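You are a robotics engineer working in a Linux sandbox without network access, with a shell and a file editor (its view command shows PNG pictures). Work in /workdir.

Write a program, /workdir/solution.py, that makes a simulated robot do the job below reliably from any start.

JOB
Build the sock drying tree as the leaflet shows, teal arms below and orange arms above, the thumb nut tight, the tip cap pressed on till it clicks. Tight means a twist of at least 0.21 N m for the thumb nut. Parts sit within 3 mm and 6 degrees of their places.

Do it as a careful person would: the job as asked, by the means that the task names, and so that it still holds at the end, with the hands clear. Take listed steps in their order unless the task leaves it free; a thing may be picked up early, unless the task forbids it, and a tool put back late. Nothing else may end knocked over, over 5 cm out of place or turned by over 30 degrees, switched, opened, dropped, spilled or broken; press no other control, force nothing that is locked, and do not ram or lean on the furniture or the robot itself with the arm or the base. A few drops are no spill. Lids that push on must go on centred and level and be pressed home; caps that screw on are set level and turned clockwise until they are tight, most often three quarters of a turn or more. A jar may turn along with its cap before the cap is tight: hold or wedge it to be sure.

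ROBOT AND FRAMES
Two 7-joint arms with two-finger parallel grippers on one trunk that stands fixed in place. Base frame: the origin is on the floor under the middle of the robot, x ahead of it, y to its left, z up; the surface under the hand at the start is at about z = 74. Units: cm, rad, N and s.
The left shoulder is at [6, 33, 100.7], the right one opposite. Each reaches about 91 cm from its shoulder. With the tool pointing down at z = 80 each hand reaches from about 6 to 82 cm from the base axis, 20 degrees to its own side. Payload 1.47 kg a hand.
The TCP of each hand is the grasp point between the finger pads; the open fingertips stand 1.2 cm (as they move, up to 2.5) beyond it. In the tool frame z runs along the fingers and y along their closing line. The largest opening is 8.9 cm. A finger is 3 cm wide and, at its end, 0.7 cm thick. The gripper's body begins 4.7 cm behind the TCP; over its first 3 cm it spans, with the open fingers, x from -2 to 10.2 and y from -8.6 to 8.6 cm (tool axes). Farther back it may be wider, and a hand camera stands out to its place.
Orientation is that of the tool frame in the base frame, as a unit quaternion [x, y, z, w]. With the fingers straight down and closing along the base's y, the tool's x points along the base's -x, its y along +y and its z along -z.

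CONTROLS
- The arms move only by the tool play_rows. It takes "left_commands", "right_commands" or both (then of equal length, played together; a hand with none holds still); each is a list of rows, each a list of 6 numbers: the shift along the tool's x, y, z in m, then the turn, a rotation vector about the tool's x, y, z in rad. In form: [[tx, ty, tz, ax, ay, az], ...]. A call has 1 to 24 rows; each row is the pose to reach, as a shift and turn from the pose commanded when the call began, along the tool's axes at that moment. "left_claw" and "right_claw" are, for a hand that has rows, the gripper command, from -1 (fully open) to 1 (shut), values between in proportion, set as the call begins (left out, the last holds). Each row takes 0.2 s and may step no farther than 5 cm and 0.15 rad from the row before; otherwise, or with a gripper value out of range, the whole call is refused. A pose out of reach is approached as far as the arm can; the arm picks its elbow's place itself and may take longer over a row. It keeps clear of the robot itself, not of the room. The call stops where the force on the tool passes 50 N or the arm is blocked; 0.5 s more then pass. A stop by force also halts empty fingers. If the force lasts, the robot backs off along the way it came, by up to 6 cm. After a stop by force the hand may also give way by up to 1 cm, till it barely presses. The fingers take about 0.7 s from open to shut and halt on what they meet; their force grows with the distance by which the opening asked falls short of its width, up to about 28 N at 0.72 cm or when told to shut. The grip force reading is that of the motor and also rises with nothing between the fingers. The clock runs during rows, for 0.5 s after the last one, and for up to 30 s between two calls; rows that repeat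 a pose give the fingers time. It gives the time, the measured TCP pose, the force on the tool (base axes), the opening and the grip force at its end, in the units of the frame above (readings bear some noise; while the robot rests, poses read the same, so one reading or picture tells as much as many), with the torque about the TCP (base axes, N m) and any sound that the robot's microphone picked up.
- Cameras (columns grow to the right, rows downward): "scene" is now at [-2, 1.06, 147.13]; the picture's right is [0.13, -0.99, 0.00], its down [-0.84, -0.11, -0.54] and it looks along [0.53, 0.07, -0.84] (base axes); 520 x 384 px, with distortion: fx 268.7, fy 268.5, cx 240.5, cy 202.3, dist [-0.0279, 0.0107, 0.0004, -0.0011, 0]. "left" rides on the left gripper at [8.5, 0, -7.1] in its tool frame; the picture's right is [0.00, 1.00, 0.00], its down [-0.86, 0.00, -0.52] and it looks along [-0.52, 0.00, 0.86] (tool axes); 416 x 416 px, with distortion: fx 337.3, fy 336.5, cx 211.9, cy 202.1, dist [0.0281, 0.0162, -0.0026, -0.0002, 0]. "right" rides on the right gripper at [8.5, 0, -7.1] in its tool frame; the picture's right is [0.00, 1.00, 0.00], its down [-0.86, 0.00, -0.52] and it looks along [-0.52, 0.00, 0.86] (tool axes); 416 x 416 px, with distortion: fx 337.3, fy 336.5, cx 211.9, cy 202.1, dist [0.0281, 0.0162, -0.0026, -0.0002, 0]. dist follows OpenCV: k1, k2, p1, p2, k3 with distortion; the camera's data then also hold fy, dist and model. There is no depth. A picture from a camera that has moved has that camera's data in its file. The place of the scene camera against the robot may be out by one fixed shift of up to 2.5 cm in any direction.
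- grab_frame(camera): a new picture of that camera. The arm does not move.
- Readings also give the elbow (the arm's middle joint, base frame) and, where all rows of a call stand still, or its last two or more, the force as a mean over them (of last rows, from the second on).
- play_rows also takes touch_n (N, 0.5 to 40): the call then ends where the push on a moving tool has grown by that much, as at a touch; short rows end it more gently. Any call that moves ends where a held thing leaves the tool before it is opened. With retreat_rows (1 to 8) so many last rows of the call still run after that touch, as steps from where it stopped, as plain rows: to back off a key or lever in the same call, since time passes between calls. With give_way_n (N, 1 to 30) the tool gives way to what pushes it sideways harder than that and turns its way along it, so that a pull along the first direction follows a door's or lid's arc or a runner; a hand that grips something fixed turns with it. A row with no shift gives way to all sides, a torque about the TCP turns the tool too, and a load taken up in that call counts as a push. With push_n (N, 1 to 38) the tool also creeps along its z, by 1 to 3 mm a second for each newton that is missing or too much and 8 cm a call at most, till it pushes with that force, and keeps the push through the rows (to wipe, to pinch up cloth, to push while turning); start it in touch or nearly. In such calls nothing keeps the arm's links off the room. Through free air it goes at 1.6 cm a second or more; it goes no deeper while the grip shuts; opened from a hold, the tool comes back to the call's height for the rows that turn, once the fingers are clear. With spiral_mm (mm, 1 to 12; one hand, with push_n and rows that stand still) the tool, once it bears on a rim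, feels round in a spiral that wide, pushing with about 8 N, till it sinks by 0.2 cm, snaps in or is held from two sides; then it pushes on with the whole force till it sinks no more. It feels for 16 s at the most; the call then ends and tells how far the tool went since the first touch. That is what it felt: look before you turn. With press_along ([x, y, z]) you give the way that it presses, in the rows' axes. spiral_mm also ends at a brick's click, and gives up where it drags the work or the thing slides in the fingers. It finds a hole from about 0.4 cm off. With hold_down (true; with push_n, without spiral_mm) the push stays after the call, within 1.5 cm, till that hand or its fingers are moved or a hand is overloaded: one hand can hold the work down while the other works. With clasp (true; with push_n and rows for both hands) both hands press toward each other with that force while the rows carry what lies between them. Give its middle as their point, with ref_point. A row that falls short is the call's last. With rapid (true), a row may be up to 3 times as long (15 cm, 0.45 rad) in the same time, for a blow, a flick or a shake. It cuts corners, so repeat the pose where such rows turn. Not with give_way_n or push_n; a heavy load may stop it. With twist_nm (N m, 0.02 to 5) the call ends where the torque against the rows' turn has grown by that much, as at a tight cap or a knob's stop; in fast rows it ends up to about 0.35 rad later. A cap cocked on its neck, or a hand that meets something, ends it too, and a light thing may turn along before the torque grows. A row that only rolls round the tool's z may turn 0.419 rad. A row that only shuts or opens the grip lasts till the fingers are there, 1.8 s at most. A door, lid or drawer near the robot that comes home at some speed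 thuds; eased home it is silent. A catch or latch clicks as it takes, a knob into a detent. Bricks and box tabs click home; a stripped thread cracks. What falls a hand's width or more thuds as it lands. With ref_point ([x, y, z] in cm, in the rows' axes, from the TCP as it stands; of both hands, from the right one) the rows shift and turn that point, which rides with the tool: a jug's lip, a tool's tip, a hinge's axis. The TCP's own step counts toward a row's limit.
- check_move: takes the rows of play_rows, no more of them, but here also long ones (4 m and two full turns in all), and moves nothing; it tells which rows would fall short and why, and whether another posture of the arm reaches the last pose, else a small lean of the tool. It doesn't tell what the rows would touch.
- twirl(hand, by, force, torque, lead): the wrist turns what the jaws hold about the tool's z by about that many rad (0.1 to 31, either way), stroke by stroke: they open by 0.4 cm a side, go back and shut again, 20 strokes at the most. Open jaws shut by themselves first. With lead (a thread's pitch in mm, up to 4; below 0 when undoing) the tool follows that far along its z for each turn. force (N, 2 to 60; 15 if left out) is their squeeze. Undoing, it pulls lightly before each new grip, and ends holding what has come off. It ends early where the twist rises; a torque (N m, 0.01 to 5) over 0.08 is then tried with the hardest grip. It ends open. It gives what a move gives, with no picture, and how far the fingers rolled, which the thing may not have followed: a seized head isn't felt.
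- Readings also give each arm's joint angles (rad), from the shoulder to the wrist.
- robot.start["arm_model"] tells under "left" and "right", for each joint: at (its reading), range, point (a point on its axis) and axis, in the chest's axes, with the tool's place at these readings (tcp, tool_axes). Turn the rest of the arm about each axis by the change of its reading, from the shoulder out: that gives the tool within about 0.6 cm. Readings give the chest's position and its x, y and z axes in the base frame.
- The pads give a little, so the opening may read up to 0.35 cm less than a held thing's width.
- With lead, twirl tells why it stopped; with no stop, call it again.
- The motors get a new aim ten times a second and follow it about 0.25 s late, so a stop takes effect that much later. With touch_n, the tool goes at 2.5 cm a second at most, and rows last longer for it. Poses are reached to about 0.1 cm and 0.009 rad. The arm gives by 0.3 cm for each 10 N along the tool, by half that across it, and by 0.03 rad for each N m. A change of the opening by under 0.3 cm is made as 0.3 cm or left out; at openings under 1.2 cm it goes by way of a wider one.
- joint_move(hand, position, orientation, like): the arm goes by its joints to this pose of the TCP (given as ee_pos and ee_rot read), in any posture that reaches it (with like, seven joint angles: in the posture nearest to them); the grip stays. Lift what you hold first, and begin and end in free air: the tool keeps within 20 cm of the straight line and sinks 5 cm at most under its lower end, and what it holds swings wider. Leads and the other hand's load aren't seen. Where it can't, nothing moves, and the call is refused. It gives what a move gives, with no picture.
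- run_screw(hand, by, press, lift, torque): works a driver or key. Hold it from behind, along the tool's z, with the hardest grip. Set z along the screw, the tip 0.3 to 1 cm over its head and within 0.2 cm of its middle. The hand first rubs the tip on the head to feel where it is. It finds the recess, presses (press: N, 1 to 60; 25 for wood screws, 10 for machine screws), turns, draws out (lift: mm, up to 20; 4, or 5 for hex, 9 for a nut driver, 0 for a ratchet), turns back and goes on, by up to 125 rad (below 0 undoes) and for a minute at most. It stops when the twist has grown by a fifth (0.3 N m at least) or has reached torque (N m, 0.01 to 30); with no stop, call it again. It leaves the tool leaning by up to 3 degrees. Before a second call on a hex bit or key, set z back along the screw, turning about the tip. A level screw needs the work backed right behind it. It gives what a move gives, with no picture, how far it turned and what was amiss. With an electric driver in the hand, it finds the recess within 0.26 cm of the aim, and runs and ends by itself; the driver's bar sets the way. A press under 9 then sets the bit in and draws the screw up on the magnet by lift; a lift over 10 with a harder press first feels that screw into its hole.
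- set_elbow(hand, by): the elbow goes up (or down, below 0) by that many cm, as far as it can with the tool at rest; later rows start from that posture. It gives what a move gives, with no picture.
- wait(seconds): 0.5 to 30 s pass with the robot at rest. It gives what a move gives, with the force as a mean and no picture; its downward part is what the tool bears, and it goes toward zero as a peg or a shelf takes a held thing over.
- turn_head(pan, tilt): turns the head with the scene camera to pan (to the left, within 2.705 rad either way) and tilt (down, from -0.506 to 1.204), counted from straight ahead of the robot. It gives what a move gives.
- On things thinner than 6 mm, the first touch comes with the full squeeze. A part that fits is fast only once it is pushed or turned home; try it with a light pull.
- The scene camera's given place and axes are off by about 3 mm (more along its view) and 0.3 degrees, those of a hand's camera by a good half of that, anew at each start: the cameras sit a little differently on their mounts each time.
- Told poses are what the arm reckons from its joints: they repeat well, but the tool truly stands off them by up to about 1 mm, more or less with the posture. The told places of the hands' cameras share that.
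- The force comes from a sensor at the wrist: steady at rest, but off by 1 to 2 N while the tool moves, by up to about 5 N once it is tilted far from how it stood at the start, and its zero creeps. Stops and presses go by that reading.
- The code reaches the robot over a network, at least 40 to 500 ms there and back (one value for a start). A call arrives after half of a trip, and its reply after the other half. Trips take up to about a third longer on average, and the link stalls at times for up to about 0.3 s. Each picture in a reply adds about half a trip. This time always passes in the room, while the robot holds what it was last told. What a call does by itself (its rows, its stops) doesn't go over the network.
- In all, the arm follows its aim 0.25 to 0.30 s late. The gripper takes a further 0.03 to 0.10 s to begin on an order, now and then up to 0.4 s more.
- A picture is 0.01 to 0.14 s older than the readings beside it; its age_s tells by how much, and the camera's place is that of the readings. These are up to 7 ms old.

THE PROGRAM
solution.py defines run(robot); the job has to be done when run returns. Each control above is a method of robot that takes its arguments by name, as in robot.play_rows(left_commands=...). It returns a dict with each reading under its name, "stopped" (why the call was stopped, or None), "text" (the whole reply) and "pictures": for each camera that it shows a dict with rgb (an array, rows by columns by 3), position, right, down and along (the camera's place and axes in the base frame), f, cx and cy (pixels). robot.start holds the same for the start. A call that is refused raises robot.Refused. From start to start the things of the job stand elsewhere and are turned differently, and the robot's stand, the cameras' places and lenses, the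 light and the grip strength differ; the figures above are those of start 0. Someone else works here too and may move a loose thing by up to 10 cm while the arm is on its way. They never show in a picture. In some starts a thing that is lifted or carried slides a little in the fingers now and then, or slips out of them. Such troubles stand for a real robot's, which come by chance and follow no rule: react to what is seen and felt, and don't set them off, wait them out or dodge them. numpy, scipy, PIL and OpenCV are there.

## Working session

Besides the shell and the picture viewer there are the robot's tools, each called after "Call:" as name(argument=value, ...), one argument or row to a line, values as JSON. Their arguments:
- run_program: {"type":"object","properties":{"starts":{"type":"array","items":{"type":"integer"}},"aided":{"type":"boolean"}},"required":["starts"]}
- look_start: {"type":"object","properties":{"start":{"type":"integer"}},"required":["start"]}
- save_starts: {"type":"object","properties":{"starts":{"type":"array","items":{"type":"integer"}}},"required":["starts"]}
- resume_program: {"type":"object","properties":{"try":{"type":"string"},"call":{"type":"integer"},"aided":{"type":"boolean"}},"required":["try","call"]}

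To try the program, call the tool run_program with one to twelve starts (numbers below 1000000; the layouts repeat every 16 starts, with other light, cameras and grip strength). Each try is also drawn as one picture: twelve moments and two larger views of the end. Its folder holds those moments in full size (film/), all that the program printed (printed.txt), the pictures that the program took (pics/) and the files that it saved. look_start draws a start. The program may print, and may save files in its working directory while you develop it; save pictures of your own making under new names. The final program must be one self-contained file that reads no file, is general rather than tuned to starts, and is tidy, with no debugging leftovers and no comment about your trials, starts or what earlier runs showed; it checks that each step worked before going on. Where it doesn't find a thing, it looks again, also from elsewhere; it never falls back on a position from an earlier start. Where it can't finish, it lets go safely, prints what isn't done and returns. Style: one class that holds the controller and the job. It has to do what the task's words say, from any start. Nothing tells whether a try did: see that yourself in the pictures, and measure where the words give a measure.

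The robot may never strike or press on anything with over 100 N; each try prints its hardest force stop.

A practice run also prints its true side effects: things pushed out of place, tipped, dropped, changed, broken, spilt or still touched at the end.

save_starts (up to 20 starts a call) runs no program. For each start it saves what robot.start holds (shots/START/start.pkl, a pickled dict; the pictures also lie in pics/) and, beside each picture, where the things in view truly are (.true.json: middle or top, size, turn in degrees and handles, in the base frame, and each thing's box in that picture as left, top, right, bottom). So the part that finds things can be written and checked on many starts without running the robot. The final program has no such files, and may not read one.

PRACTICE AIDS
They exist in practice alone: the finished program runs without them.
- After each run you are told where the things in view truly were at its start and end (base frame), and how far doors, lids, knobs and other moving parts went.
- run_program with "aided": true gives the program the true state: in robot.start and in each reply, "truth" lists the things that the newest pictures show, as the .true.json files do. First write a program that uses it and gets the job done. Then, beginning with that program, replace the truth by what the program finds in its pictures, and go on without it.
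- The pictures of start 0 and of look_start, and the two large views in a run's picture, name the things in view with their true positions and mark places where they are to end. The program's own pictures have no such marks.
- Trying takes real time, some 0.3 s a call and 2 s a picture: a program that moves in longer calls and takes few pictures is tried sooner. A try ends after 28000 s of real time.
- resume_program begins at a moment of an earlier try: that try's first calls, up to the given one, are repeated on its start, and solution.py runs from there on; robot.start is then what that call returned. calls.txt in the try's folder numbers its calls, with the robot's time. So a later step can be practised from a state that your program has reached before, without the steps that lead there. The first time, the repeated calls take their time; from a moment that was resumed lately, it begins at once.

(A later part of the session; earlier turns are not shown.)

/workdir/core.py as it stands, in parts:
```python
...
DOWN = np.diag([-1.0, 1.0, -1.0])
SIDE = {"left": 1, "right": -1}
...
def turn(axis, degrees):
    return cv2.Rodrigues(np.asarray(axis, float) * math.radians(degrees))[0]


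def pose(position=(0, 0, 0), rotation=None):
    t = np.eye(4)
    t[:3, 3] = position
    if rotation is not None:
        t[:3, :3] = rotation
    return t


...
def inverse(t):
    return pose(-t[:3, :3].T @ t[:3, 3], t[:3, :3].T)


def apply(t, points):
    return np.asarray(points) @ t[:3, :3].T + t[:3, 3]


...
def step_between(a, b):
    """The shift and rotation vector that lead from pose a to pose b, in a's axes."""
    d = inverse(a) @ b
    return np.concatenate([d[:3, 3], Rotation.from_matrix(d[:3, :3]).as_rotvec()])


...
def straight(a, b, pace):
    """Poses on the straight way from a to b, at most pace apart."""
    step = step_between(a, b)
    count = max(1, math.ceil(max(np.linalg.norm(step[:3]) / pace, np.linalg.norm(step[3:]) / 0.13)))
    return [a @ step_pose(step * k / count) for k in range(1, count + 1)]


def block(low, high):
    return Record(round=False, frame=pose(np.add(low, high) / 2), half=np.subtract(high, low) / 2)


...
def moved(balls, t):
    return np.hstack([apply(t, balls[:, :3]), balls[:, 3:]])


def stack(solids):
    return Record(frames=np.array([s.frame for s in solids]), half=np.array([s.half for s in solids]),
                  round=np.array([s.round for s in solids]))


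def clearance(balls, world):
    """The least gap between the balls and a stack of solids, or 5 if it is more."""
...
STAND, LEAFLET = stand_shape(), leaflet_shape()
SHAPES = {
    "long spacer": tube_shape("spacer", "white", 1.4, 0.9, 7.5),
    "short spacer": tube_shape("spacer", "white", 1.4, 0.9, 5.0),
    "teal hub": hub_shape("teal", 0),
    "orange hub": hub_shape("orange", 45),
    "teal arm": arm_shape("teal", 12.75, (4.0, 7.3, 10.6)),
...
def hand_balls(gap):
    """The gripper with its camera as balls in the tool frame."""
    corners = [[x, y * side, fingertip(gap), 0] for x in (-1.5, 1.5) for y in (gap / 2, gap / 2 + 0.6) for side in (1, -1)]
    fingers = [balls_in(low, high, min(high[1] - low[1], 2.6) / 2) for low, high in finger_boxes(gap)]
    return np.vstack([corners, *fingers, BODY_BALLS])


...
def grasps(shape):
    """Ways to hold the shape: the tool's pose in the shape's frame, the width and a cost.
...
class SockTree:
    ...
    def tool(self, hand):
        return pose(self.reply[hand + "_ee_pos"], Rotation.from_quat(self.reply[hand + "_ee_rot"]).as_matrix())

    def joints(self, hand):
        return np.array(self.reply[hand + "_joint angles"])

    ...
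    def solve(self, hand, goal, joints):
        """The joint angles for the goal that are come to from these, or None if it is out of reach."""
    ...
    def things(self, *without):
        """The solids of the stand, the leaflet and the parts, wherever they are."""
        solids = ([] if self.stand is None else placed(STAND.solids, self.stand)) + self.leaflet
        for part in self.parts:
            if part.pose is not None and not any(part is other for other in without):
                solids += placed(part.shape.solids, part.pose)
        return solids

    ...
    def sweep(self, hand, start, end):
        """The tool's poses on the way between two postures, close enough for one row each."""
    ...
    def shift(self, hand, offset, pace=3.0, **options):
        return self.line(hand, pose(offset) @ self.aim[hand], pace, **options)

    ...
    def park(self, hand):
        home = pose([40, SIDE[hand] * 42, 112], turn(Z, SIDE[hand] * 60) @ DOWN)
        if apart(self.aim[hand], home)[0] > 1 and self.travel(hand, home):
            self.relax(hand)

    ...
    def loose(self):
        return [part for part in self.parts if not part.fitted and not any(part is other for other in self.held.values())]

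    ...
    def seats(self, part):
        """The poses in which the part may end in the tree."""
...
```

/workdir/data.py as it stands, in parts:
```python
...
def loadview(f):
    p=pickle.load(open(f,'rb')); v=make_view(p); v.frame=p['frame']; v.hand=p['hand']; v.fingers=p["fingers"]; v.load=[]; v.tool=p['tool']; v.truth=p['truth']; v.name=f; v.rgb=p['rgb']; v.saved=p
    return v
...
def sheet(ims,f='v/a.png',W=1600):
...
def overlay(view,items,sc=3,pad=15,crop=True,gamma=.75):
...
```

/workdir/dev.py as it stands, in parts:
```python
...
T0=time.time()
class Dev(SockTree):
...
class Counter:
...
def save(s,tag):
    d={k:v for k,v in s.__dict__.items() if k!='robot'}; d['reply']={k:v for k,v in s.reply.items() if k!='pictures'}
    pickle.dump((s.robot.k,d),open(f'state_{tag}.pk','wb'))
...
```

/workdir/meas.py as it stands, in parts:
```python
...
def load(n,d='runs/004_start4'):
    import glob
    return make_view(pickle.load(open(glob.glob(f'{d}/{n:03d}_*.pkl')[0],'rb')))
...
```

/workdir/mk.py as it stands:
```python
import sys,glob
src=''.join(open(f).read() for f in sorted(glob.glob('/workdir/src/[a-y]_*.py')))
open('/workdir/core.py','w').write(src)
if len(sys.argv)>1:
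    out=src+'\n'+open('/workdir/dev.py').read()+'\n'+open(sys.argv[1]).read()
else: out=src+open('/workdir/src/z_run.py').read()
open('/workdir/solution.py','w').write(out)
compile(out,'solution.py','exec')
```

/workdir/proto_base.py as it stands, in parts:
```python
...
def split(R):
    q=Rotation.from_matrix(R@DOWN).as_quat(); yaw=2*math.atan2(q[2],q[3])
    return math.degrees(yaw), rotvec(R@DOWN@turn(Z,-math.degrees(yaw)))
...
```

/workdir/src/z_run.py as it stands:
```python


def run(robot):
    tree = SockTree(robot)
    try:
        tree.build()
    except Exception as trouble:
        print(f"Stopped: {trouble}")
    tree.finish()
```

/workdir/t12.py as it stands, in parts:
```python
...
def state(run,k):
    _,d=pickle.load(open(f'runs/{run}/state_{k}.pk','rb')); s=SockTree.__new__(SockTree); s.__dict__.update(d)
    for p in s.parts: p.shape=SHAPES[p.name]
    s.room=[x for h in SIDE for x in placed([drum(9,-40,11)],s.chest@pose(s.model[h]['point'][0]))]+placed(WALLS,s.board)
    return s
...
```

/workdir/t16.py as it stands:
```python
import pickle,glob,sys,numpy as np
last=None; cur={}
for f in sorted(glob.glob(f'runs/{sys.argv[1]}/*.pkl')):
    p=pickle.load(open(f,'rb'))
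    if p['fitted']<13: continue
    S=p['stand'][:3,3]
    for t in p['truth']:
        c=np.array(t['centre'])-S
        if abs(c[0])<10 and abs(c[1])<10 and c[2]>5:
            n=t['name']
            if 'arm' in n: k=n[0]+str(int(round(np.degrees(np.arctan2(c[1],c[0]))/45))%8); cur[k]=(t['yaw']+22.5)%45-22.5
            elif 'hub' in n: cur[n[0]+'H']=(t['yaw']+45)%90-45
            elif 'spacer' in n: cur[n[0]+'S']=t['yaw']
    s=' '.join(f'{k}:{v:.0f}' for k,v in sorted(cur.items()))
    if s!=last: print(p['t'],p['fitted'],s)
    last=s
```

```bash
cd /workdir && grep -v "stand match=0.[6-9]\|confirm step\|^    \|grip match=0.[7-9]\|grip match=1\| sink caught\|stroke left" runs/027_start23/log.txt | cut -c1-150 | head -90
```

```text
 129/26 pick name=long spacer hand=left at=[60.63 29 77.86] grasp=[0 0 4.03] tilt=0 cost=0.43
== 1 t=142.3 calls=73
 208/27 pick name=teal hub hand=left at=[50.53 49.45 75.5] grasp=[0 0 1.22] tilt=0 cost=0.73
 286/28 spiral got=[-0.19 -0.1 -7.53] why=ft hand): it sank and bears again, or is held from two sides; the comm
== 2 t=190.2 calls=94
 306/30 pick name=short spacer hand=left at=[58.19 5.27 77.77] grasp=[0 0 2.78] tilt=0 cost=0.47
 343/31 put down name=short spacer at=[32.85 -4.64 77.68]
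 365/45 pick name=tip cap hand=left at=[30.28 8.9 76.34] grasp=[-0.2 -0.2 1.84] tilt=15 cost=1.67
 409/46 put down name=tip cap at=[32.78 19.33 76.3]
 420/47 no plan name=teal arm at=[63.1 43.06 75.27] axis=[0.74 -0.67 0.03]
 422/48 pick name=teal arm hand=left at=[63.1 43.06 75.27] grasp=[10.6 2.05 -0.95] tilt=90 cost=1.02
 439/51 meeting at=[43.76 -12.44 88.92] grasp=[3.23 -0 1.26]
 466/51 not there match=0.23 count=79 filled=0.45 seen=6.55
 500/53 put down name=teal arm at=[50.75 43.36 76.26]
 509/53 no plan name=teal arm at=[50.76 43.42 75.87] axis=[-0 -1 0.05]
 511/55 pick name=teal arm hand=left at=[50.76 43.42 75.87] grasp=[10.6 2.05 -0.95] tilt=90 cost=0.99
 529/58 meeting at=[43.76 -12.44 88.92] grasp=[3.23 -0 1.26]
   PLAY failed left 171 stopped in row 6 (left hand): the held thing left the tool; the commanded pose is now the measured one [56.89 41.83 91.63] gap
   heard: thud 171
 534/58 dropped name=teal arm at=[56.89 41.83 91.63]
 551/59 review name=teal arm filled=0.09 seen=29.25
 604/67 pick name=teal arm hand=left at=[45.82 33.28 78.99] grasp=[5 0 1.29] tilt=0 cost=1.66
== 3 t=454.5 calls=224
 665/72 pick name=teal arm hand=left at=[41.32 33.24 78.97] grasp=[5 0 1.29] tilt=0 cost=1.70
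== 4 t=503.0 calls=247
 733/82 pick name=teal arm hand=left at=[36.83 33.44 79.02] grasp=[4.44 -0 1.17] tilt=30 cost=2.36
   PLAY failed left 259 stopped in row 7 (left hand): the held thing left the tool; the commanded pose is now the measured one [44.55 16.06 91.91] gap
   heard: thud 259
 754/82 dropped name=teal arm at=[44.55 16.06 91.91]
 770/83 moved name=teal arm by=[-1.1 5.53 0.92]
 779/84 pick name=teal arm hand=left at=[43.46 23.18 78.58] grasp=[3.23 -0 1.26] tilt=15 cost=1.57
== 5 t=584.4 calls=286
 831/86 no plan name=teal arm at=[54.75 43.4 75.88] axis=[0.03 -1 0.07]
 832/87 pick name=teal arm hand=left at=[54.75 43.4 75.88] grasp=[9.78 2.36 -0.95] tilt=90 cost=1.73
 851/90 meeting at=[42.81 -15.39 88.92] grasp=[3.73 -0 1.26]
 967/91 spiral got=[-0.25 -0.03 -2.06] why=ght hand): it sank and bears again, or is held from two sides; the com
== 6 t=668.3 calls=321
 987/91 arm match=0.87 side=0.04 step=[0.12 0.06 0.22 -0.27 3.92 -0.18]
 987/91 arm match=0.77 side=0.05 step=[0.18 0.05 0.17 0.3 4.82 0.03]
 987/91 arm match=0.87 side=-0.03 step=[0.05 -0.03 0.07 0.34 3.29 -0.02]
 987/91 arm match=0.86 side=-0.01 step=[0.07 -0.04 0.12 0.81 3.63 0.23]
 1000/92 pick name=lock disc hand=left at=[54.31 32.71 76.37] grasp=[0 0 1.26] tilt=0 cost=0.60
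== 7 t=719.9 calls=349
 1058/94 pick name=short spacer hand=right at=[32.93 -4.59 77.64] grasp=[0 0 2.78] tilt=0 cost=0.44
 1134/94 spiral got=[-0 -0.06 -8.41] why=None
== 8 t=776.0 calls=372
 1161/95 pick name=orange hub hand=right at=[61.1 -32.52 74.67] grasp=[0 0 1.72] tilt=0 cost=1.41
   PLAY failed right 383 stopped in row 10 (right hand): the held thing left the tool; the commanded pose is now the measured one [ 61.15 -26.09  93.6
   heard: thud 383
 1176/96 dropped name=orange hub at=[61.15 -26.09 93.66]
 1189/96 moved name=orange hub by=[0.57 -2.95 -1.94]
 1201/99 no plan name=orange hub at=[61.62 -28.92 75.48] axis=[-0.18 -0.14 0.97]
 1202/100 pick name=orange hub hand=right at=[61.62 -28.92 75.48] grasp=[0.45 -0.78 2.06] tilt=15 cost=4.58
 1212/100 not there match=0.16 count=126 filled=0.86 seen=17.02
 1221/101 pick name=orange hub hand=right at=[61.72 -29.04 75.29] grasp=[0 0 1.72] tilt=0 cost=1.49
 1286/101 spiral got=[-0.03 -0.18 -6.69] why=ght hand): it sank and bears again, or is held from two sides; the com
== 9 t=872.5 calls=420
 1305/102 pick name=orange arm hand=right at=[60.85 -13.31 77.11] grasp=[3 0 1.29] tilt=0 cost=1.08
== 10 t=902.8 calls=440
   slow travel False 3 [ 34.01 -16.35  91.75]
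 1359/109 pick name=orange arm hand=right at=[36.71 -17.23 78.93] grasp=[5 0 1.29] tilt=0 cost=1.55
== 11 t=940.8 calls=461
 1423/110 pick name=orange arm hand=right at=[57.4 -25.75 78.22] grasp=[3 0 1.29] tilt=0 cost=1.12
== 12 t=972.0 calls=480
 1477/111 pick name=orange arm hand=right at=[44.38 -28.78 78.28] grasp=[3 0 1.29] tilt=0 cost=1.23
== 13 t=1004.2 calls=500
 1548/112 arm match=0.90 side=0.07 step=[0.13 0.03 0.04 1.26 3.63 0.56]
 1548/112 arm match=0.84 side=0.07 step=[0.07 0.04 0.1 -0.05 3.25 0.49]
 1548/112 arm match=0.70 side=0.05 step=[0.18 -0 0.07 0.3 4.03 0.71]
 1548/112 arm match=0.86 side=0.08 step=[0.05 0.03 0.13 -0.19 3.36 0.62]
 1557/113 pick name=lock disc hand=right at=[54.29 -16.23 76.17] grasp=[0 0 1.56] tilt=0 cost=0.99
== 14 t=1048.2 calls=525
 1705/179 pick name=thumb nut hand=right at=[27.84 34.14 75.25] grasp=[0.45 -0 2.38] tilt=30 cost=6.13
 1799/180 spiral got=[-0.16 -0.03 -2.83] why=ght hand): it sank and bears again, or is held from two sides; the com
 2303/180 twirl why=st rose to the torque asked for
 2321/180 twists twists=[0 0.43] zero=0.00
== 15 t=1258.3 calls=590
 2383/205 arm match=0.86 side=-0.10 step=[0.1 -0.01 0.09 -0.54 0.14 -1.18]
 2383/205 arm match=0.95 side=-0.13 step=[0.06 -0.06 0.08 1.2 1.02 -0.88]
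 2383/205 arm match=0.93 side=-0.13 step=[0.1 -0.06 0.03 2.56 0.61 -0.7]
 2383/205 arm match=0.90 side=-0.10 step=[0.1 -0.01 0.08 0.35 0.74 -1.11]
 2390/205 arm match=0.88 side=-0.09 step=[0.04 -0.08 0.02 0.62 0.69 -0.06]
 2390/205 arm match=0.83 side=0.01 step=[0.09 0 0.14 0.44 1.52 0.08]
 2390/205 arm match=0.93 side=0.04 step=[0.12 0.09 0.23 -0.35 1.09 -0.47]
 2390/205 arm match=0.83 side=-0.02 step=[0.06 -0.03 0.11 1.61 1.45 0.13]
 2422/211 pick name=tip cap hand=left at=[32.81 19.35 76.39] grasp=[0.22 0.13 1.84] tilt=30 cost=2.35
 2564/211 spiral got=[-0.07 -0.19 -1.42] why=None
 2599/211 push force=[-0.5 -0.3 11.8] at=[44.92 8.3 103.26] clicks=0
   heard: snap 629
 2614/211 push force=[-1.4 -0.4 21.2] at=[44.89 8.27 103.17] clicks=1
```

```bash
cd /workdir && sed -i "s/elif 'spacer' in n: cur\[n\[0\]+'S'\]=t\['yaw'\]/elif 'spacer' in n: cur[n[0]+'S']=t['yaw']\n            elif 'nut' in n or 'disc' in n and c[2]>20: cur[n[:2]]=t['yaw']/" t16.py && for r in 026_start16 026_start17 026_start19 026_start23 027_start22 027_start23; do echo $r; python3 t16.py $r; grep -h "stroke left=0.[01]\|twirl\|twists" runs/$r/log.txt | cut -c1-100; done; ls runs
```

```text
026_start16
922.9 13 lS:-22 o1:1 o3:1 o5:1 o7:1 oH:1 sS:95 t0:0 t2:0 t4:0 t6:0 tH:0
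957.3 13 lS:-22 lo:30 o1:1 o3:1 o5:1 o7:1 oH:1 sS:95 t0:0 t2:0 t4:0 t6:0 tH:0
1013.5 14 lS:-22 lo:30 o1:1 o3:1 o5:1 o7:1 oH:1 sS:95 t0:0 t2:0 t4:0 t6:0 tH:0 th:-131
1143.2 14 lS:-22 lo:21 o1:-1 o3:-1 o5:-1 o7:-1 oH:-1 sS:94 t0:0 t2:0 t4:0 t6:0 tH:0 th:-162
 1675/64 stroke left=0.18 twist=0.00 force=[0.4 -2.1 -0.3] why=None
 1752/64 stroke left=0.08 twist=0.03 force=[0.3 -2 -0.5] why=None
 1783/64 stroke left=0.01 twist=-0.09 force=[0.8 -2 -0.6] why=ft hand): the torque grew by the amoun
 1853/64 twirl why=st rose to the torque asked for
 1868/64 twists twists=[0 0.37] zero=0.00
026_start17
960.1 13 lS:42 o1:-1 o3:-1 o5:-1 o7:-1 oH:-1 sS:-63 t0:-1 t2:-1 t4:-1 t6:-1 tH:-1
998.5 13 lS:42 lo:105 o1:-1 o3:-1 o5:-1 o7:-1 oH:-1 sS:-63 t0:-1 t2:-1 t4:-1 t6:-1 tH:-1
1096.8 14 lS:41 lo:103 o1:-3 o3:-3 o5:-3 o7:-3 oH:-3 sS:-65 t0:-3 t2:-3 t4:-3 t6:-3 tH:-3
1108.7 14 lS:41 lo:103 o1:-3 o3:-3 o5:-3 o7:-3 oH:-3 sS:-65 t0:-3 t2:-3 t4:-3 t6:-2 tH:-3 th:-22
1242.7 14 lS:41 lo:94 o1:-3 o3:-3 o5:-3 o7:-3 oH:-3 sS:-66 t0:-3 t2:-3 t4:-3 t6:-2 tH:-3 th:-60
 1962/59 stroke left=0.19 twist=-0.02 force=[0.1 -0.2 0] why=None
 2024/59 stroke left=0.09 twist=-0.04 force=[0.7 2.2 -0.2] why=None
 2060/59 stroke left=0.02 twist=-0.11 force=[-0.7 -0.3 -0.2] why=ght hand): the torque grew by the a
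 2125/59 twirl why=st rose to the torque asked for
 2143/59 twists twists=[0 0.43] zero=-0.01
026_start19
1060.5 13 lS:-29 o1:0 o3:0 o5:0 o7:0 oH:0 sS:-119 t0:0 t2:0 t4:0 t6:0 tH:0
1130.3 13 lS:-29 lo:30 o1:0 o3:0 o5:0 o7:0 oH:0 sS:-119 t0:0 t2:0 t4:0 t6:0 tH:0
1183.2 14 lS:-29 lo:30 o1:0 o3:0 o5:0 o7:0 oH:0 sS:-119 t0:0 t2:0 t4:0 t6:0 tH:0 th:168
1307.1 14 lS:-29 lo:20 o1:-2 o3:-4 o5:-5 o7:-2 oH:-2 sS:-121 t0:-1 t2:0 t4:0 t6:0 tH:0 th:121
1375.0 15 lS:-29 lo:20 o1:-2 o3:-4 o5:-5 o7:-2 oH:-2 sS:-121 t0:-1 t2:0 t4:0 t6:0 tH:0 th:122
1427.9 15 lS:-29 lo:20 o1:-2 o3:-4 o5:-5 o7:-1 oH:-1 sS:-121 t0:-1 t2:0 t4:0 t6:0 tH:0 th:122
 1968/121 stroke left=0.19 twist=0.01 force=[0 -0.2 0.6] why=None
 2009/121 stroke left=0.09 twist=0.07 force=[-0.7 -2.2 0.7] why=None
 2035/121 stroke left=0.02 twist=-0.10 force=[-0.7 -1.2 0.8] why=ght hand): the torque grew by the a
 2082/121 twirl why=st rose to the torque asked for
 2123/121 twists twists=[0 0.25 0.21 0.18 0.11 0.06 -0.01 0.23 0.33] zero=0.04
026_start23
027_start22
1172.1 13 lS:-102 o1:-2 o3:-2 o5:-2 o7:-2 oH:-2 sS:-53 t0:1 t2:1 t4:1 t6:1 tH:1
1246.2 13 lS:-102 o1:0 o3:0 o5:0 o7:0 oH:0 sS:-53 t0:1 t2:1 t4:1 t6:1 tH:1
1288.3 13 lS:-102 lo:105 o1:0 o3:0 o5:0 o7:0 oH:0 sS:-53 t0:1 t2:1 t4:1 t6:1 tH:1
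1299.8 13 lS:-102 lo:106 o1:0 o3:0 o5:0 o7:0 oH:0 sS:-53 t0:1 t2:1 t4:1 t6:1 tH:1
1359.8 14 lS:-102 lo:106 o1:0 o3:0 o5:0 o7:0 oH:0 sS:-53 t0:1 t2:1 t4:1 t6:1 tH:1 th:68
1485.3 14 lS:-103 lo:96 o1:-2 o3:-2 o5:-2 o7:-2 oH:-2 sS:-54 t0:1 t2:1 t4:1 t6:1 tH:1 th:29
1569.5 15 lS:-101 lo:98 o1:0 o3:0 o5:1 o7:0 oH:0 sS:-52 t0:2 t2:2 t4:2 t6:3 tH:3 th:31
1673.3 15 lS:-101 lo:97 o1:0 o3:-1 o5:1 o7:0 oH:0 sS:-52 t0:1 t2:-1 t4:0 t6:-1 tH:2 th:31
 2648/238 stroke left=0.13 twist=-0.02 force=[-0.5 0.3 -0.5] why=None
 2694/238 stroke left=0.03 twist=-0.11 force=[-1.2 0.7 -0.4] why=ght hand): the torque grew by the a
 2773/238 twirl why=st rose to the torque asked for
 2790/238 twists twists=[0 0.38] zero=0.00
027_start23
1006.7 13 lS:20 o1:0 o3:0 o5:0 o7:0 oH:0 sS:157 t0:0 t2:0 t4:0 t6:0 tH:0
1038.1 13 lS:20 lo:105 o1:0 o3:0 o5:0 o7:0 oH:0 sS:157 t0:0 t2:0 t4:0 t6:0 tH:0
1142.6 14 lS:20 lo:105 o1:0 o3:0 o5:0 o7:0 oH:0 sS:157 t0:0 t2:0 t4:0 t6:0 tH:0 th:111
1258.3 14 lS:20 lo:95 o1:-1 o3:-1 o5:-1 o7:-1 oH:-1 sS:156 t0:0 t2:0 t4:0 t6:0 tH:0 th:73
 2144/180 stroke left=0.10 twist=-0.02 force=[-0.1 0.5 0] why=None
 2211/180 stroke left=0.02 twist=-0.11 force=[-0.7 -0.6 0.1] why=ght hand): the torque grew by the a
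 2303/180 twirl why=st rose to the torque asked for
 2321/180 twists twists=[0 0.43] zero=0.00
002_start4
003_start4
004_start4
005_start4
006_start4
007_start4
008_start0
009_start16
009_start17
009_start18
009_start19
009_start20
009_start21
009_start22
009_start23
010_start24
010_start25
010_start26
010_start27
010_start28
010_start29
010_start30
010_start31
011_start20
012_start20
013_start20
014_start20
015_start20
016_start20
017_start20
018_start20
019_start20
020_start20
021_start20
022_start20
023_start20
024_start20
025_start20
026_start16
026_start17
026_start19
026_start23
027_start22
027_start23
027_start24
027_start28
```

View /workdir/runs/027_start22/film/10_1939s.png

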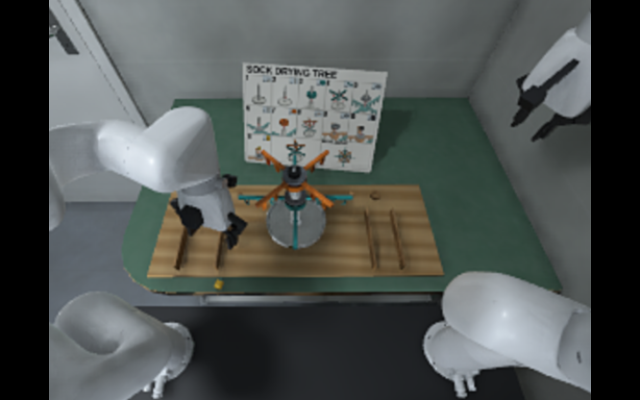

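```bash
cd /workdir && cat t10.py | head -30; cat > t17.py <<'E'
from data import *
import sys
fs=sorted(glob.glob(f'runs/{sys.argv[1]}/*.pkl'))
for f in fs:
    p=pickle.load(open(f,'rb'))
    if p['held'] and p['fitted'] in eval(sys.argv[2]):
        name,grip=p['held']; sh=SHAPES[name]; t=p['tool']@grip
        c=apply(t,[sh.length/2-.31,0,-.94]) if sh.kind=='arm' else t[:3,3]
        T=[x for x in p['truth'] if all(w in x['name'] for w in name.split())]
        x=min(T,key=lambda x:np.linalg.norm(c-x['centre'])) if T else None
        print(f[-13:],p['t'],name,c,'yaw %.1f tilt %.1f'%(math.degrees(math.atan2(t[1,0],t[0,0])),math.degrees(math.acos(t[2,2]))),x and (x['centre'],x['yaw'],x['tilt']),'stand',p['stand'][:2,3],[(y['centre'],y['yaw'],y['tilt']) for y in p['truth'] if y['name']=='teal hub'])
E
python3 t17.py 027_start24 "[5]"
```

```text
from data import *
import sys
rows=[]
for n in sys.argv[1:]:
  fs=sorted(glob.glob(f'runs/{n}/*.pkl')); prev=None
  for i,f in enumerate(fs):
    p=pickle.load(open(f,'rb'))
    if not p['held']: prev=None; continue
    v=loadview(f); name,grip=p['held']; sh=SHAPES[name]
    if prev is None: g0=grip
    prev=1; grip=g0
    G=min(grasps(sh),key=lambda g:np.abs(inverse(g.tool)-grip).sum())
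    pinch=inverse(G.tool)@G.pinch
    slides = list(itertools.product((0, -0.35, 0.35, -0.7, 0.7), (0, -0.3, 0.3, 0.6, 0.9, 1.2), (0, -4, 4, -9, 9, -15, 15)))
    guesses = [v.tool @ pose([x, 0, z]) @ pinch @ spin(Y, a) @ inverse(pinch) @ grip for x, z, a in slides]
    sp=[0.15, 0.05, 0.1, 0.3, 2, 2 if sh.kind=='hub' else .2]
    rs=[fit([v],sh,guesses[0],[.1,.05,.15,.3,2,sp[5]],(8,6,4,3,2,1.5),about=v.tool@pinch),fit([v],sh,guesses[0],[.1,.05,.15,.3,2,sp[5]],(3,2,2,1.5),about=v.tool@pinch),best_fit([v],sh,guesses,sp,about=v.tool@pinch)]
    cen=lambda t:apply(t,[sh.length/2-.31,0,-.94]) if sh.kind=='arm' else t[:3,3]
    T=[t for t in p['truth'] if all(w in t['name'] for w in name.split())]
    if not T: continue
    t=min(T,key=lambda t:np.linalg.norm(cen(guesses[0])-t['centre'])); tt=min(t['tilt'],180-t['tilt'])
    def err(P):
        e=(cen(P)-t['centre'])@v.tool[:3,:3]; return [e[0],e[2],math.degrees(math.acos(min(1,abs(P[2,2]))))-tt]
    E=[err(guesses[0])]+[err(r.pose) for r in rs]
    if max(max(abs(e[0]),abs(e[1]),abs(e[2])/15) for e in E)>.2:
        print(f[13:-4],name[:8],' | '.join('%.2f %.2f %.0f'%tuple(e)+(' m%.2f n%d'%(r.match,r.count) if r else '') for e,r in zip(E,[None]+rs)))
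    rows.append(E)
print(len(rows),np.sqrt((np.array(rows)**2).mean(0)))
/066_left.pkl 566.5 teal arm [36.19 27.97 88.21] yaw 150.3 tilt 45.2 ([36.2, 28.0, 88.1], 151.0, 51) stand [39.65  3.03] [([39.8, 3.2, 86.5], 0.0, 2)]
068_right.pkl 602.6 teal arm [39.7  -5.01 90.27] yaw -89.8 tilt 0.2 ([39.7, -5.4, 90.9], -90.0, 3) stand [39.65  3.03] [([39.8, 3.2, 86.5], 0.0, 2)]
069_right.pkl 621.8 teal arm [39.67 -4.92 90.34] yaw -90.0 tilt 0.6 ([39.7, -5.2, 90.6], -90.0, 1) stand [39.79  3.13] [([39.8, 3.1, 86.6], 0.0, 3)]
070_right.pkl 638.2 teal arm [39.66 -4.87 90.32] yaw -89.6 tilt 0.6 ([39.7, -5.1, 90.5], -90.0, 1) stand [39.76  3.13] [([39.8, 3.1, 86.5], -2.0, 1)]
071_right.pkl 655.8 teal arm [39.59 -4.96 90.07] yaw -89.7 tilt 0.6 ([39.6, -5.1, 90.3], -90.0, 1) stand [39.77  3.12] [([39.7, 2.6, 86.6], -1.0, 3)]
072_right.pkl 705.4 teal arm [31.96 28.17 81.34] yaw -0.3 tilt 0.1 ([32.2, 28.2, 81.5], 0.0, 0) stand [39.67  2.63] [([39.7, 2.6, 86.5], 1.0, 1)]
/076_left.pkl 787.5 teal arm [39.67 -5.41 90.32] yaw -90.0 tilt 0.2 ([39.7, -5.4, 90.4], -90.0, 2) stand [39.67  2.63] [([39.7, 2.6, 86.5], 1.0, 1)]
```

```bash
cd /workdir && cat > t18.py <<'E'
from t12 import *
s=state('027_start24',5)
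part=[p for p in s.loose() if p.name=='teal arm'][0]
seat=s.seats(part)[0]; W=stack(s.ground+s.room+s.things(part))
for n in (69,70,71):
    p=pickle.load(open(f'runs/027_start24/{n:03d}_right.pkl','rb')); g=p['held'][1]
    print([round(clearance(moved(hand_balls(1.0),pose([0,dy,z])@seat@inverse(g)),W),2) for dy in (0,.25) for z in (2,1,.5,0)])
rows={}
for G in grasps(part.shape):
    if G.rough: continue
    x=G.pinch[0,3]; lean=round(math.degrees(math.atan2(-G.tool[0,2],-G.tool[2,2]))); cam=int(np.sign(G.tool[0,0]))
    depth=round(G.tool[2,3]-0,2)
    if x<=7 and abs(G.tool[:3,3]-G.pinch[:3,3]).max()<1: rows.setdefault((cam,lean),[]).append((float(x),round(float(min(clearance(moved(hand_balls(2.0),pose([0,0,z])@seat@G.tool),W) for z in (2,1,0))),1)))
for k,v in sorted(rows.items()): print(k,[c for x,c in v])
print([x for x,c in v])
E
python3 t18.py
```

```text
[np.float64(1.13), np.float64(0.22), np.float64(0.18), np.float64(0.19), np.float64(1.07), np.float64(0.12), np.float64(-0.06), np.float64(-0.06)]
[np.float64(1.11), np.float64(0.19), np.float64(0.15), np.float64(0.15), np.float64(1.04), np.float64(0.1), np.float64(-0.09), np.float64(-0.09)]
[np.float64(1.1), np.float64(0.16), np.float64(0.12), np.float64(0.12), np.float64(1.02), np.float64(0.09), np.float64(-0.12), np.float64(-0.12)]
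(-1, -45) [-2.0, -2.0, -2.0, -2.0, -2.0, -2.5, -2.6, -2.1, -2.3]
(-1, -30) [-2.8, -2.3, -1.9, -1.9, -2.4, -2.7, -2.2, -1.7, -1.8]
(-1, -15) [-2.4, -1.9, -1.4, -1.1, -1.6, -1.7, -1.4, -1.6, -1.7]
(-1, 0) [-1.3, -1.1, -1.6, -1.6, -1.1, -1.3, -1.8, -1.4, -1.3]
(-1, 15) [-1.2, -1.3, -1.2, -1.2, -1.3, -1.1, -0.6, -0.1, 0.4]
(-1, 30) [-0.8, -0.3, 0.2, 0.7, 1.2, 1.7, 2.2, 2.7, 3.2]
(-1, 45) [0.4, 0.7, 1.1, 1.6, 2.1, 2.5, 3.0, 3.5, 4.0]
(1, -45) [-2.0, -2.0, -2.0, -2.0, -2.0, -2.5, -2.6, -2.1, -2.3]
(1, -30) [-2.8, -2.3, -1.9, -1.9, -2.4, -2.7, -2.2, -1.7, -1.7]
(1, -15) [-2.4, -1.9, -1.4, -1.1, -1.1, -1.1, -0.7, -0.3, 0.1]
(1, 0) [-0.7, -0.4, 0.1, 0.6, 1.0, 1.5, 1.9, 2.4, 2.9]
(1, 15) [0.4, 0.9, 1.4, 1.9, 2.3, 2.8, 3.3, 3.8, 4.3]
(1, 30) [0.2, 0.7, 1.1, 1.6, 2.1, 2.6, 3.1, 3.6, 4.1]
(1, 45) [0.4, 0.7, 1.1, 1.6, 2.1, 2.5, 3.0, 3.5, 4.0]
[3.0, 3.5, 4.0, 4.5, 5.0, 5.5, 6.0, 6.5, 7.0]
```

```bash
cd /workdir && python3 t17.py 027_start23 "[2,5]" | cut -c1-120; python3 t17.py 027_start28 "[9,11]" | cut -c1-120; cat > t19.py <<'E'
from data import *
import sys
ims=[]
for f in sys.argv[1:]:
    f=glob.glob('runs/'+f+'_*.pkl')[0]; v=loadview(f); p=v.saved
    items=[(STAND,p['stand'])]
    if p['held']: items.append((SHAPES[p['held'][0]],p['tool']@p['held'][1]))
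    ims.append(overlay(v,items,sc=1.25,crop=False))
sheet(ims)
E
grep -n "meeting" runs/027_start23/log.txt | head -2; ls runs/027_start23/0[34]*.pkl | tr '\n' ' '
```

```text
/034_left.pkl 218.0 short spacer [32.85 -4.62 81.92] yaw 90.0 tilt 0.3 ([32.9, -4.7, 81.8], -68.0, 0) stand [44.78  8.2 
/038_left.pkl 260.6 tip cap [32.76 19.34 80.58] yaw -89.7 tilt 0.4 ([32.7, 19.3, 80.5], -141.0, 1) stand [44.78  8.2 ] [
/042_left.pkl 299.6 teal arm [ 49.28 -14.87  88.25] yaw -29.8 tilt 45.0 ([49.2, -14.8, 88.3], -30.0, 45) stand [44.78  8
/044_left.pkl 321.7 teal arm [50.82 44.73 79.89] yaw 0.0 tilt 90.0 ([50.7, 44.7, 79.2], 0.0, 90) stand [44.78  8.2 ] [([
/063_left.pkl 446.0 teal arm [52.81  8.25 90.39] yaw 0.1 tilt 0.2 ([52.7, 8.2, 90.3], 0.0, 0) stand [44.78  8.2 ] [([44.
/083_left.pkl 617.1 teal arm [ 48.9  -14.75  88.28] yaw 0.2 tilt 45.2 ([48.8, -14.7, 88.2], 0.0, 46) stand [44.8   8.22]
085_right.pkl 647.5 teal arm [36.66  8.2  90.3 ] yaw -179.7 tilt 0.3 ([36.9, 8.2, 90.4], -180.0, 1) stand [44.8   8.22] 
085_right.pkl 749.2 orange arm [40.25  3.59 98.48] yaw -135.1 tilt 0.3 ([40.3, 3.6, 98.2], -135.0, 1) stand [44.83  8.28
086_right.pkl 754.7 orange arm [ 40.21  16.41 110.19] yaw -20.2 tilt 24.1 ([40.2, 16.4, 110.0], -20.0, 22) stand [44.83 
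087_right.pkl 763.4 orange arm [ 43.74   8.92 110.15] yaw -29.9 tilt 23.7 ([43.7, 8.9, 110.0], -30.0, 22) stand [44.83  
088_right.pkl 770.0 orange arm [40.03  3.86 98.46] yaw -136.6 tilt 0.1 ([40.0, 3.8, 98.3], -136.0, 2) stand [44.85  8.38
089_right.pkl 776.3 orange arm [ 40.03  16.48 110.17] yaw -20.3 tilt 23.8 ([40.0, 16.5, 110.0], -20.0, 22) stand [44.85 
090_right.pkl 782.5 orange arm [ 43.8    9.01 110.13] yaw -30.2 tilt 23.7 ([43.8, 9.0, 110.0], -30.0, 22) stand [44.85  
091_right.pkl 789.2 orange arm [40.04  3.89 98.53] yaw -137.0 tilt 0.3 ([40.0, 3.9, 98.4], -137.0, 2) stand [44.85  8.35
092_right.pkl 795.5 orange arm [ 40.07  16.53 110.11] yaw -20.2 tilt 23.8 ([40.0, 16.5, 110.0], -20.0, 22) stand [44.85 
093_right.pkl 801.7 orange arm [ 43.75   9.02 110.09] yaw -30.2 tilt 23.7 ([43.7, 9.0, 109.9], -30.0, 22) stand [44.85  
094_right.pkl 808.4 orange arm [40.08  3.87 98.51] yaw -136.6 tilt 0.3 ([40.0, 3.8, 98.2], -136.0, 2) stand [44.84  8.38
095_right.pkl 813.7 orange arm [ 40.05  16.51 110.08] yaw -20.4 tilt 25.2 ([40.0, 16.5, 109.7], -20.0, 22) stand [44.84 
096_right.pkl 822.0 orange arm [ 43.68   8.97 110.07] yaw -30.3 tilt 25.1 ([43.7, 9.0, 109.7], -30.0, 21) stand [44.84  
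097_right.pkl 828.3 orange arm [36.88 33.26 81.24] yaw -0.1 tilt 0.1 ([37.0, 33.3, 80.9], 0.0, 4) stand [44.86  8.37] [(
/101_left.pkl 870.5 orange arm [49.46  3.68 98.49] yaw -45.7 tilt 0.4 ([49.3, 3.8, 98.5], -46.0, 1) stand [44.86  8.37] 
125_right.pkl 1044.5 orange arm [ 41.65 -16.02  88.31] yaw 59.9 tilt 44.8 ([41.6, -16.0, 88.3], 66.0, 48) stand [44.81  
127_right.pkl 1062.8 orange arm [ 46.9  -27.99  80.06] yaw -0.0 tilt 89.8 ([46.8, -28.1, 79.8], 1.0, 91) stand [44.81  8
131_right.pkl 1096.9 orange arm [ 49.69 -16.04  88.33] yaw 59.7 tilt 44.9 ([49.6, -16.1, 88.2], 60.0, 41) stand [44.81  
/133_left.pkl 1119.7 orange arm [40.33 12.97 98.51] yaw 133.9 tilt 0.3 ([40.5, 12.7, 98.4], 134.0, 2) stand [44.81  8.25
26: 439/51 meeting at=[43.76 -12.44 88.92] grasp=[3.23 -0 1.26]
33: 529/58 meeting at=[43.76 -12.44 88.92] grasp=[3.23 -0 1.26]
runs/027_start23/030_left.pkl runs/027_start23/031_left.pkl runs/027_start23/032_left.pkl runs/027_start23/033_left.pkl runs/027_start23/034_left.pkl runs/027_start23/035_left.pkl runs/027_start23/036_left.pkl runs/027_start23/037_left.pkl runs/027_start23/038_left.pkl runs/027_start23/039_left.pkl runs/027_start23/040_left.pkl runs/027_start23/041_left.pkl runs/027_start23/042_left.pkl runs/027_start23/043_right.pkl runs/027_start23/044_left.pkl runs/027_start23/045_left.pkl runs/027_start23/046_left.pkl runs/027_start23/047_left.pkl runs/027_start23/048_left.pkl runs/027_start23/049_left.pkl 
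```

```bash
cd /workdir && python3 t19.py 027_start23/042 027_start23/043 027_start28/085
```

```text
(no output)
```

View /workdir/v/a.png

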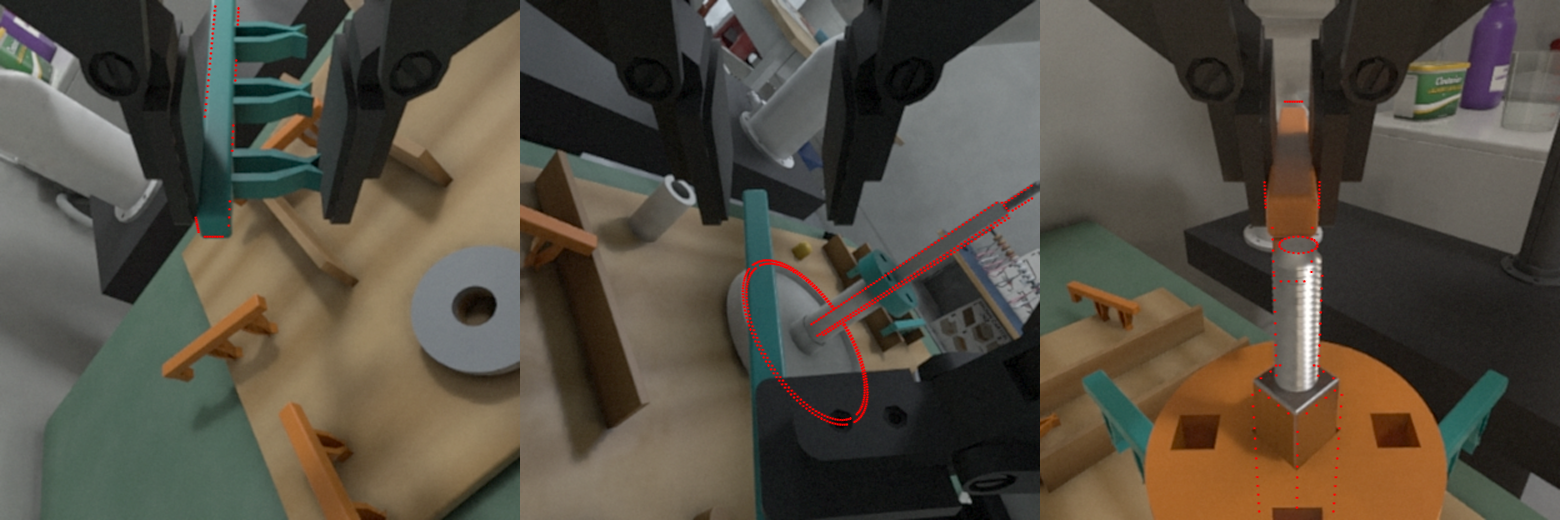

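```bash
cd /workdir && cat > e5.py <<'E'
def run(robot):
    s=Dev(Counter(robot)); s.SAVE=False; s.stand=None
    s.ground=[block([-80,-120,0],[150,120,60])]
    for h in SIDE: s.shift(h,Z*8)
    for h in SIDE: s.park(h)
    rng=np.random.default_rng(0); out=[]
    for it in range(900):
        h=('left','right')[it%2]
        mode=it//2%3
        if mode==0: p=[rng.uniform(16,36),SIDE[h]*rng.uniform(10,55),rng.uniform(76,100)]
        elif mode==1: p=[rng.uniform(16,40),-SIDE[h]*rng.uniform(0,45),rng.uniform(76,108)]
        else: p=[rng.uniform(16,45),SIDE[h]*rng.uniform(-20,30),rng.uniform(76,108)]
        a=rng.uniform(0,360); lean=rng.choice([0,0,15,30,45,60,75,90])
        t=pose(p,turn(turn(Z,a)@X,lean)@turn(Z,rng.uniform(0,360))@DOWN)
        q0=s.joints(h); q=s.solve(h,t,q0)
        path=s.sweep(h,q0,q)+[t] if q is not None else straight(s.aim[h],t,8)
        path=[path[k] for k in np.unique(np.linspace(0,len(path)-1,14).round().astype(int))]
        rows=(np.array([step_between(s.aim[h],u) for u in path])/[100,100,100,1,1,1]).tolist()
        try: txt=robot.check_move(**{h+'_commands':rows})['text']
        except robot.Refused as e: txt='REFUSED '+str(e)
        out.append((h,t,q,path,txt))
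    pickle.dump(out,open('checks.pk','wb')); save(s,'c'); print(time.time()-T0)
E
python3 mk.py e5.py
```

```text
(no output)
```

Call:
run_program(
  starts=[20],
  aided=true,
)

```text
start 20: the program ran to its end; ended at 162 s after 906 calls; force stops 0; side effects: none; picture: runs/028_start20/film.png
truly, at the start (base frame, cm): long spacer middle [66.2, -7.1, 77.7], turned -31.0 degrees; teal hub middle [47.1, 37.5, 75.9], turned -82.0 degrees; teal clip arm middle [37.3, 23.3, 77.5], turned 90.0 degrees; teal clip arm middle [41.8, 23.3, 77.5], turned 90.0 degrees; teal clip arm middle [46.3, 23.3, 77.5], turned 90.0 degrees; teal clip arm middle [50.8, 23.3, 77.5], turned 90.0 degrees; lock disc middle [59.3, 22.7, 76.3], turned -90.0 degrees; short spacer middle [66.9, 0.4, 76.5], turned -127.0 degrees; orange hub middle [55.8, -36.2, 76.0], turned -149.0 degrees; orange clip arm middle [37.3, -25.3, 77.5], turned -90.0 degrees; orange clip arm middle [41.8, -25.3, 77.5], turned -90.0 degrees; orange clip arm middle [46.3, -25.3, 77.5], turned -90.0 degrees; orange clip arm middle [50.8, -25.3, 77.5], turned -90.0 degrees; lock disc middle [59.3, -26.3, 76.3], turned -90.0 degrees; thumb nut middle [35.2, -3.5, 75.9], turned -6.0 degrees; yellow tip cap middle [35.0, 5.0, 76.2], turned 171.0 degrees
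truly, at the end (base frame, cm): long spacer middle [66.2, -7.1, 77.7], turned -31.0 degrees; teal hub middle [47.1, 37.5, 75.9], turned -82.0 degrees; teal clip arm middle [37.3, 23.3, 77.5], turned 90.0 degrees; teal clip arm middle [41.8, 23.3, 77.5], turned 90.0 degrees; teal clip arm middle [46.3, 23.3, 77.5], turned 90.0 degrees; teal clip arm middle [50.8, 23.3, 77.5], turned 90.0 degrees; lock disc middle [59.3, 22.7, 76.3], turned -90.0 degrees; short spacer middle [66.9, 0.4, 76.5], turned -127.0 degrees; orange hub middle [55.8, -36.2, 76.0], turned -149.0 degrees; orange clip arm middle [37.3, -25.3, 77.5], turned -90.0 degrees; orange clip arm middle [41.8, -25.3, 77.5], turned -90.0 degrees; orange clip arm middle [46.3, -25.3, 77.5], turned -90.0 degrees; orange clip arm middle [50.8, -25.3, 77.5], turned -90.0 degrees; lock disc middle [59.3, -26.3, 76.3], turned -90.0 degrees; thumb nut middle [35.2, -3.5, 75.9], turned -6.0 degrees; yellow tip cap middle [35.0, 5.0, 76.2], turned 171.0 degrees
422.36634969711304
```

```bash
cd /workdir && cat > t20.py <<'E'
from t12 import *
import re,collections
C=pickle.load(open('runs/028_start20/checks.pk','rb'))
cnt=collections.Counter(); ex={}
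for h,t,q,path,txt in C:
    k=(q is not None,re.sub(r'[-\d.]+','#',txt)[:60] if 'short' not in txt else 'short: '+'|'.join(sorted(set(re.sub(r'[-\d.]+','#',x) for x in re.findall(r'\(([^)]*)\)',txt))))[:150]); cnt[k]+=1; ex[k]=txt
for k,v in cnt.most_common(14): print(v,k)
print([x for k,x in ex.items() if 'short' in x][0][:900])
print([x for k,x in ex.items() if 'short' in x][1][-500:])
E
python3 t20.py
```

```text
396 (True, 'every row is in reach')
186 (False, 'every row is in reach')
51 (False, 'short: row #: joint #, # at its end (# is at the shoulder')
46 (False, 'short: row #: the arm is stretched; short by # cm and # rad; no clear posture reaches the last pose from here')
44 (True, 'short: row #: joint #, # at its end (# is at the shoulder')
29 (False, 'short: row #: the arm is stretched; short by # cm and # rad; no clear posture reaches the last pose from here; it does with the tool turned by [#, #, #] rad ')
24 (False, "short: row #: the arm would meet the robot's body; short by # cm and # rad; no clear posture reaches the last pose from here; it does with the tool turned by")
23 (False, 'short: row #: joint # at its end (# is at the shoulder')
21 (True, 'short: row #: the arm would meet the other arm; short by # cm and # rad; no clear posture reaches the last pose from here; it does with the tool turned by [#')
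15 (True, 'short: row #: joint # at its end (# is at the shoulder')
12 (False, 'short: row #: the arm would meet the other arm; short by # cm and # rad; no clear posture reaches the last pose from here')
11 (True, "short: row #: the arm would meet the robot's body; short by # cm and # rad; another posture of the arm reaches the last pose")
7 (False, 'short: row #: the arm would meet the other arm; short by # cm and # rad; no clear posture reaches the last pose from here; it does with the tool turned by [#')
7 (False, "short: row #: the arm would meet the robot's body; short by # cm and # rad; another posture of the arm reaches the last pose")
right hand would fall short: row 10, 11, 12 (row 10: joint 2, 7 at its end (1 is at the shoulder); short by 0.3 cm and 0.75 rad; another posture of the arm reaches the last pose)
left hand would fall short: row 13, 14 (row 13: the arm would meet the robot's body; short by 1.5 cm and 0.052 rad; no clear posture reaches the last pose from here)
```

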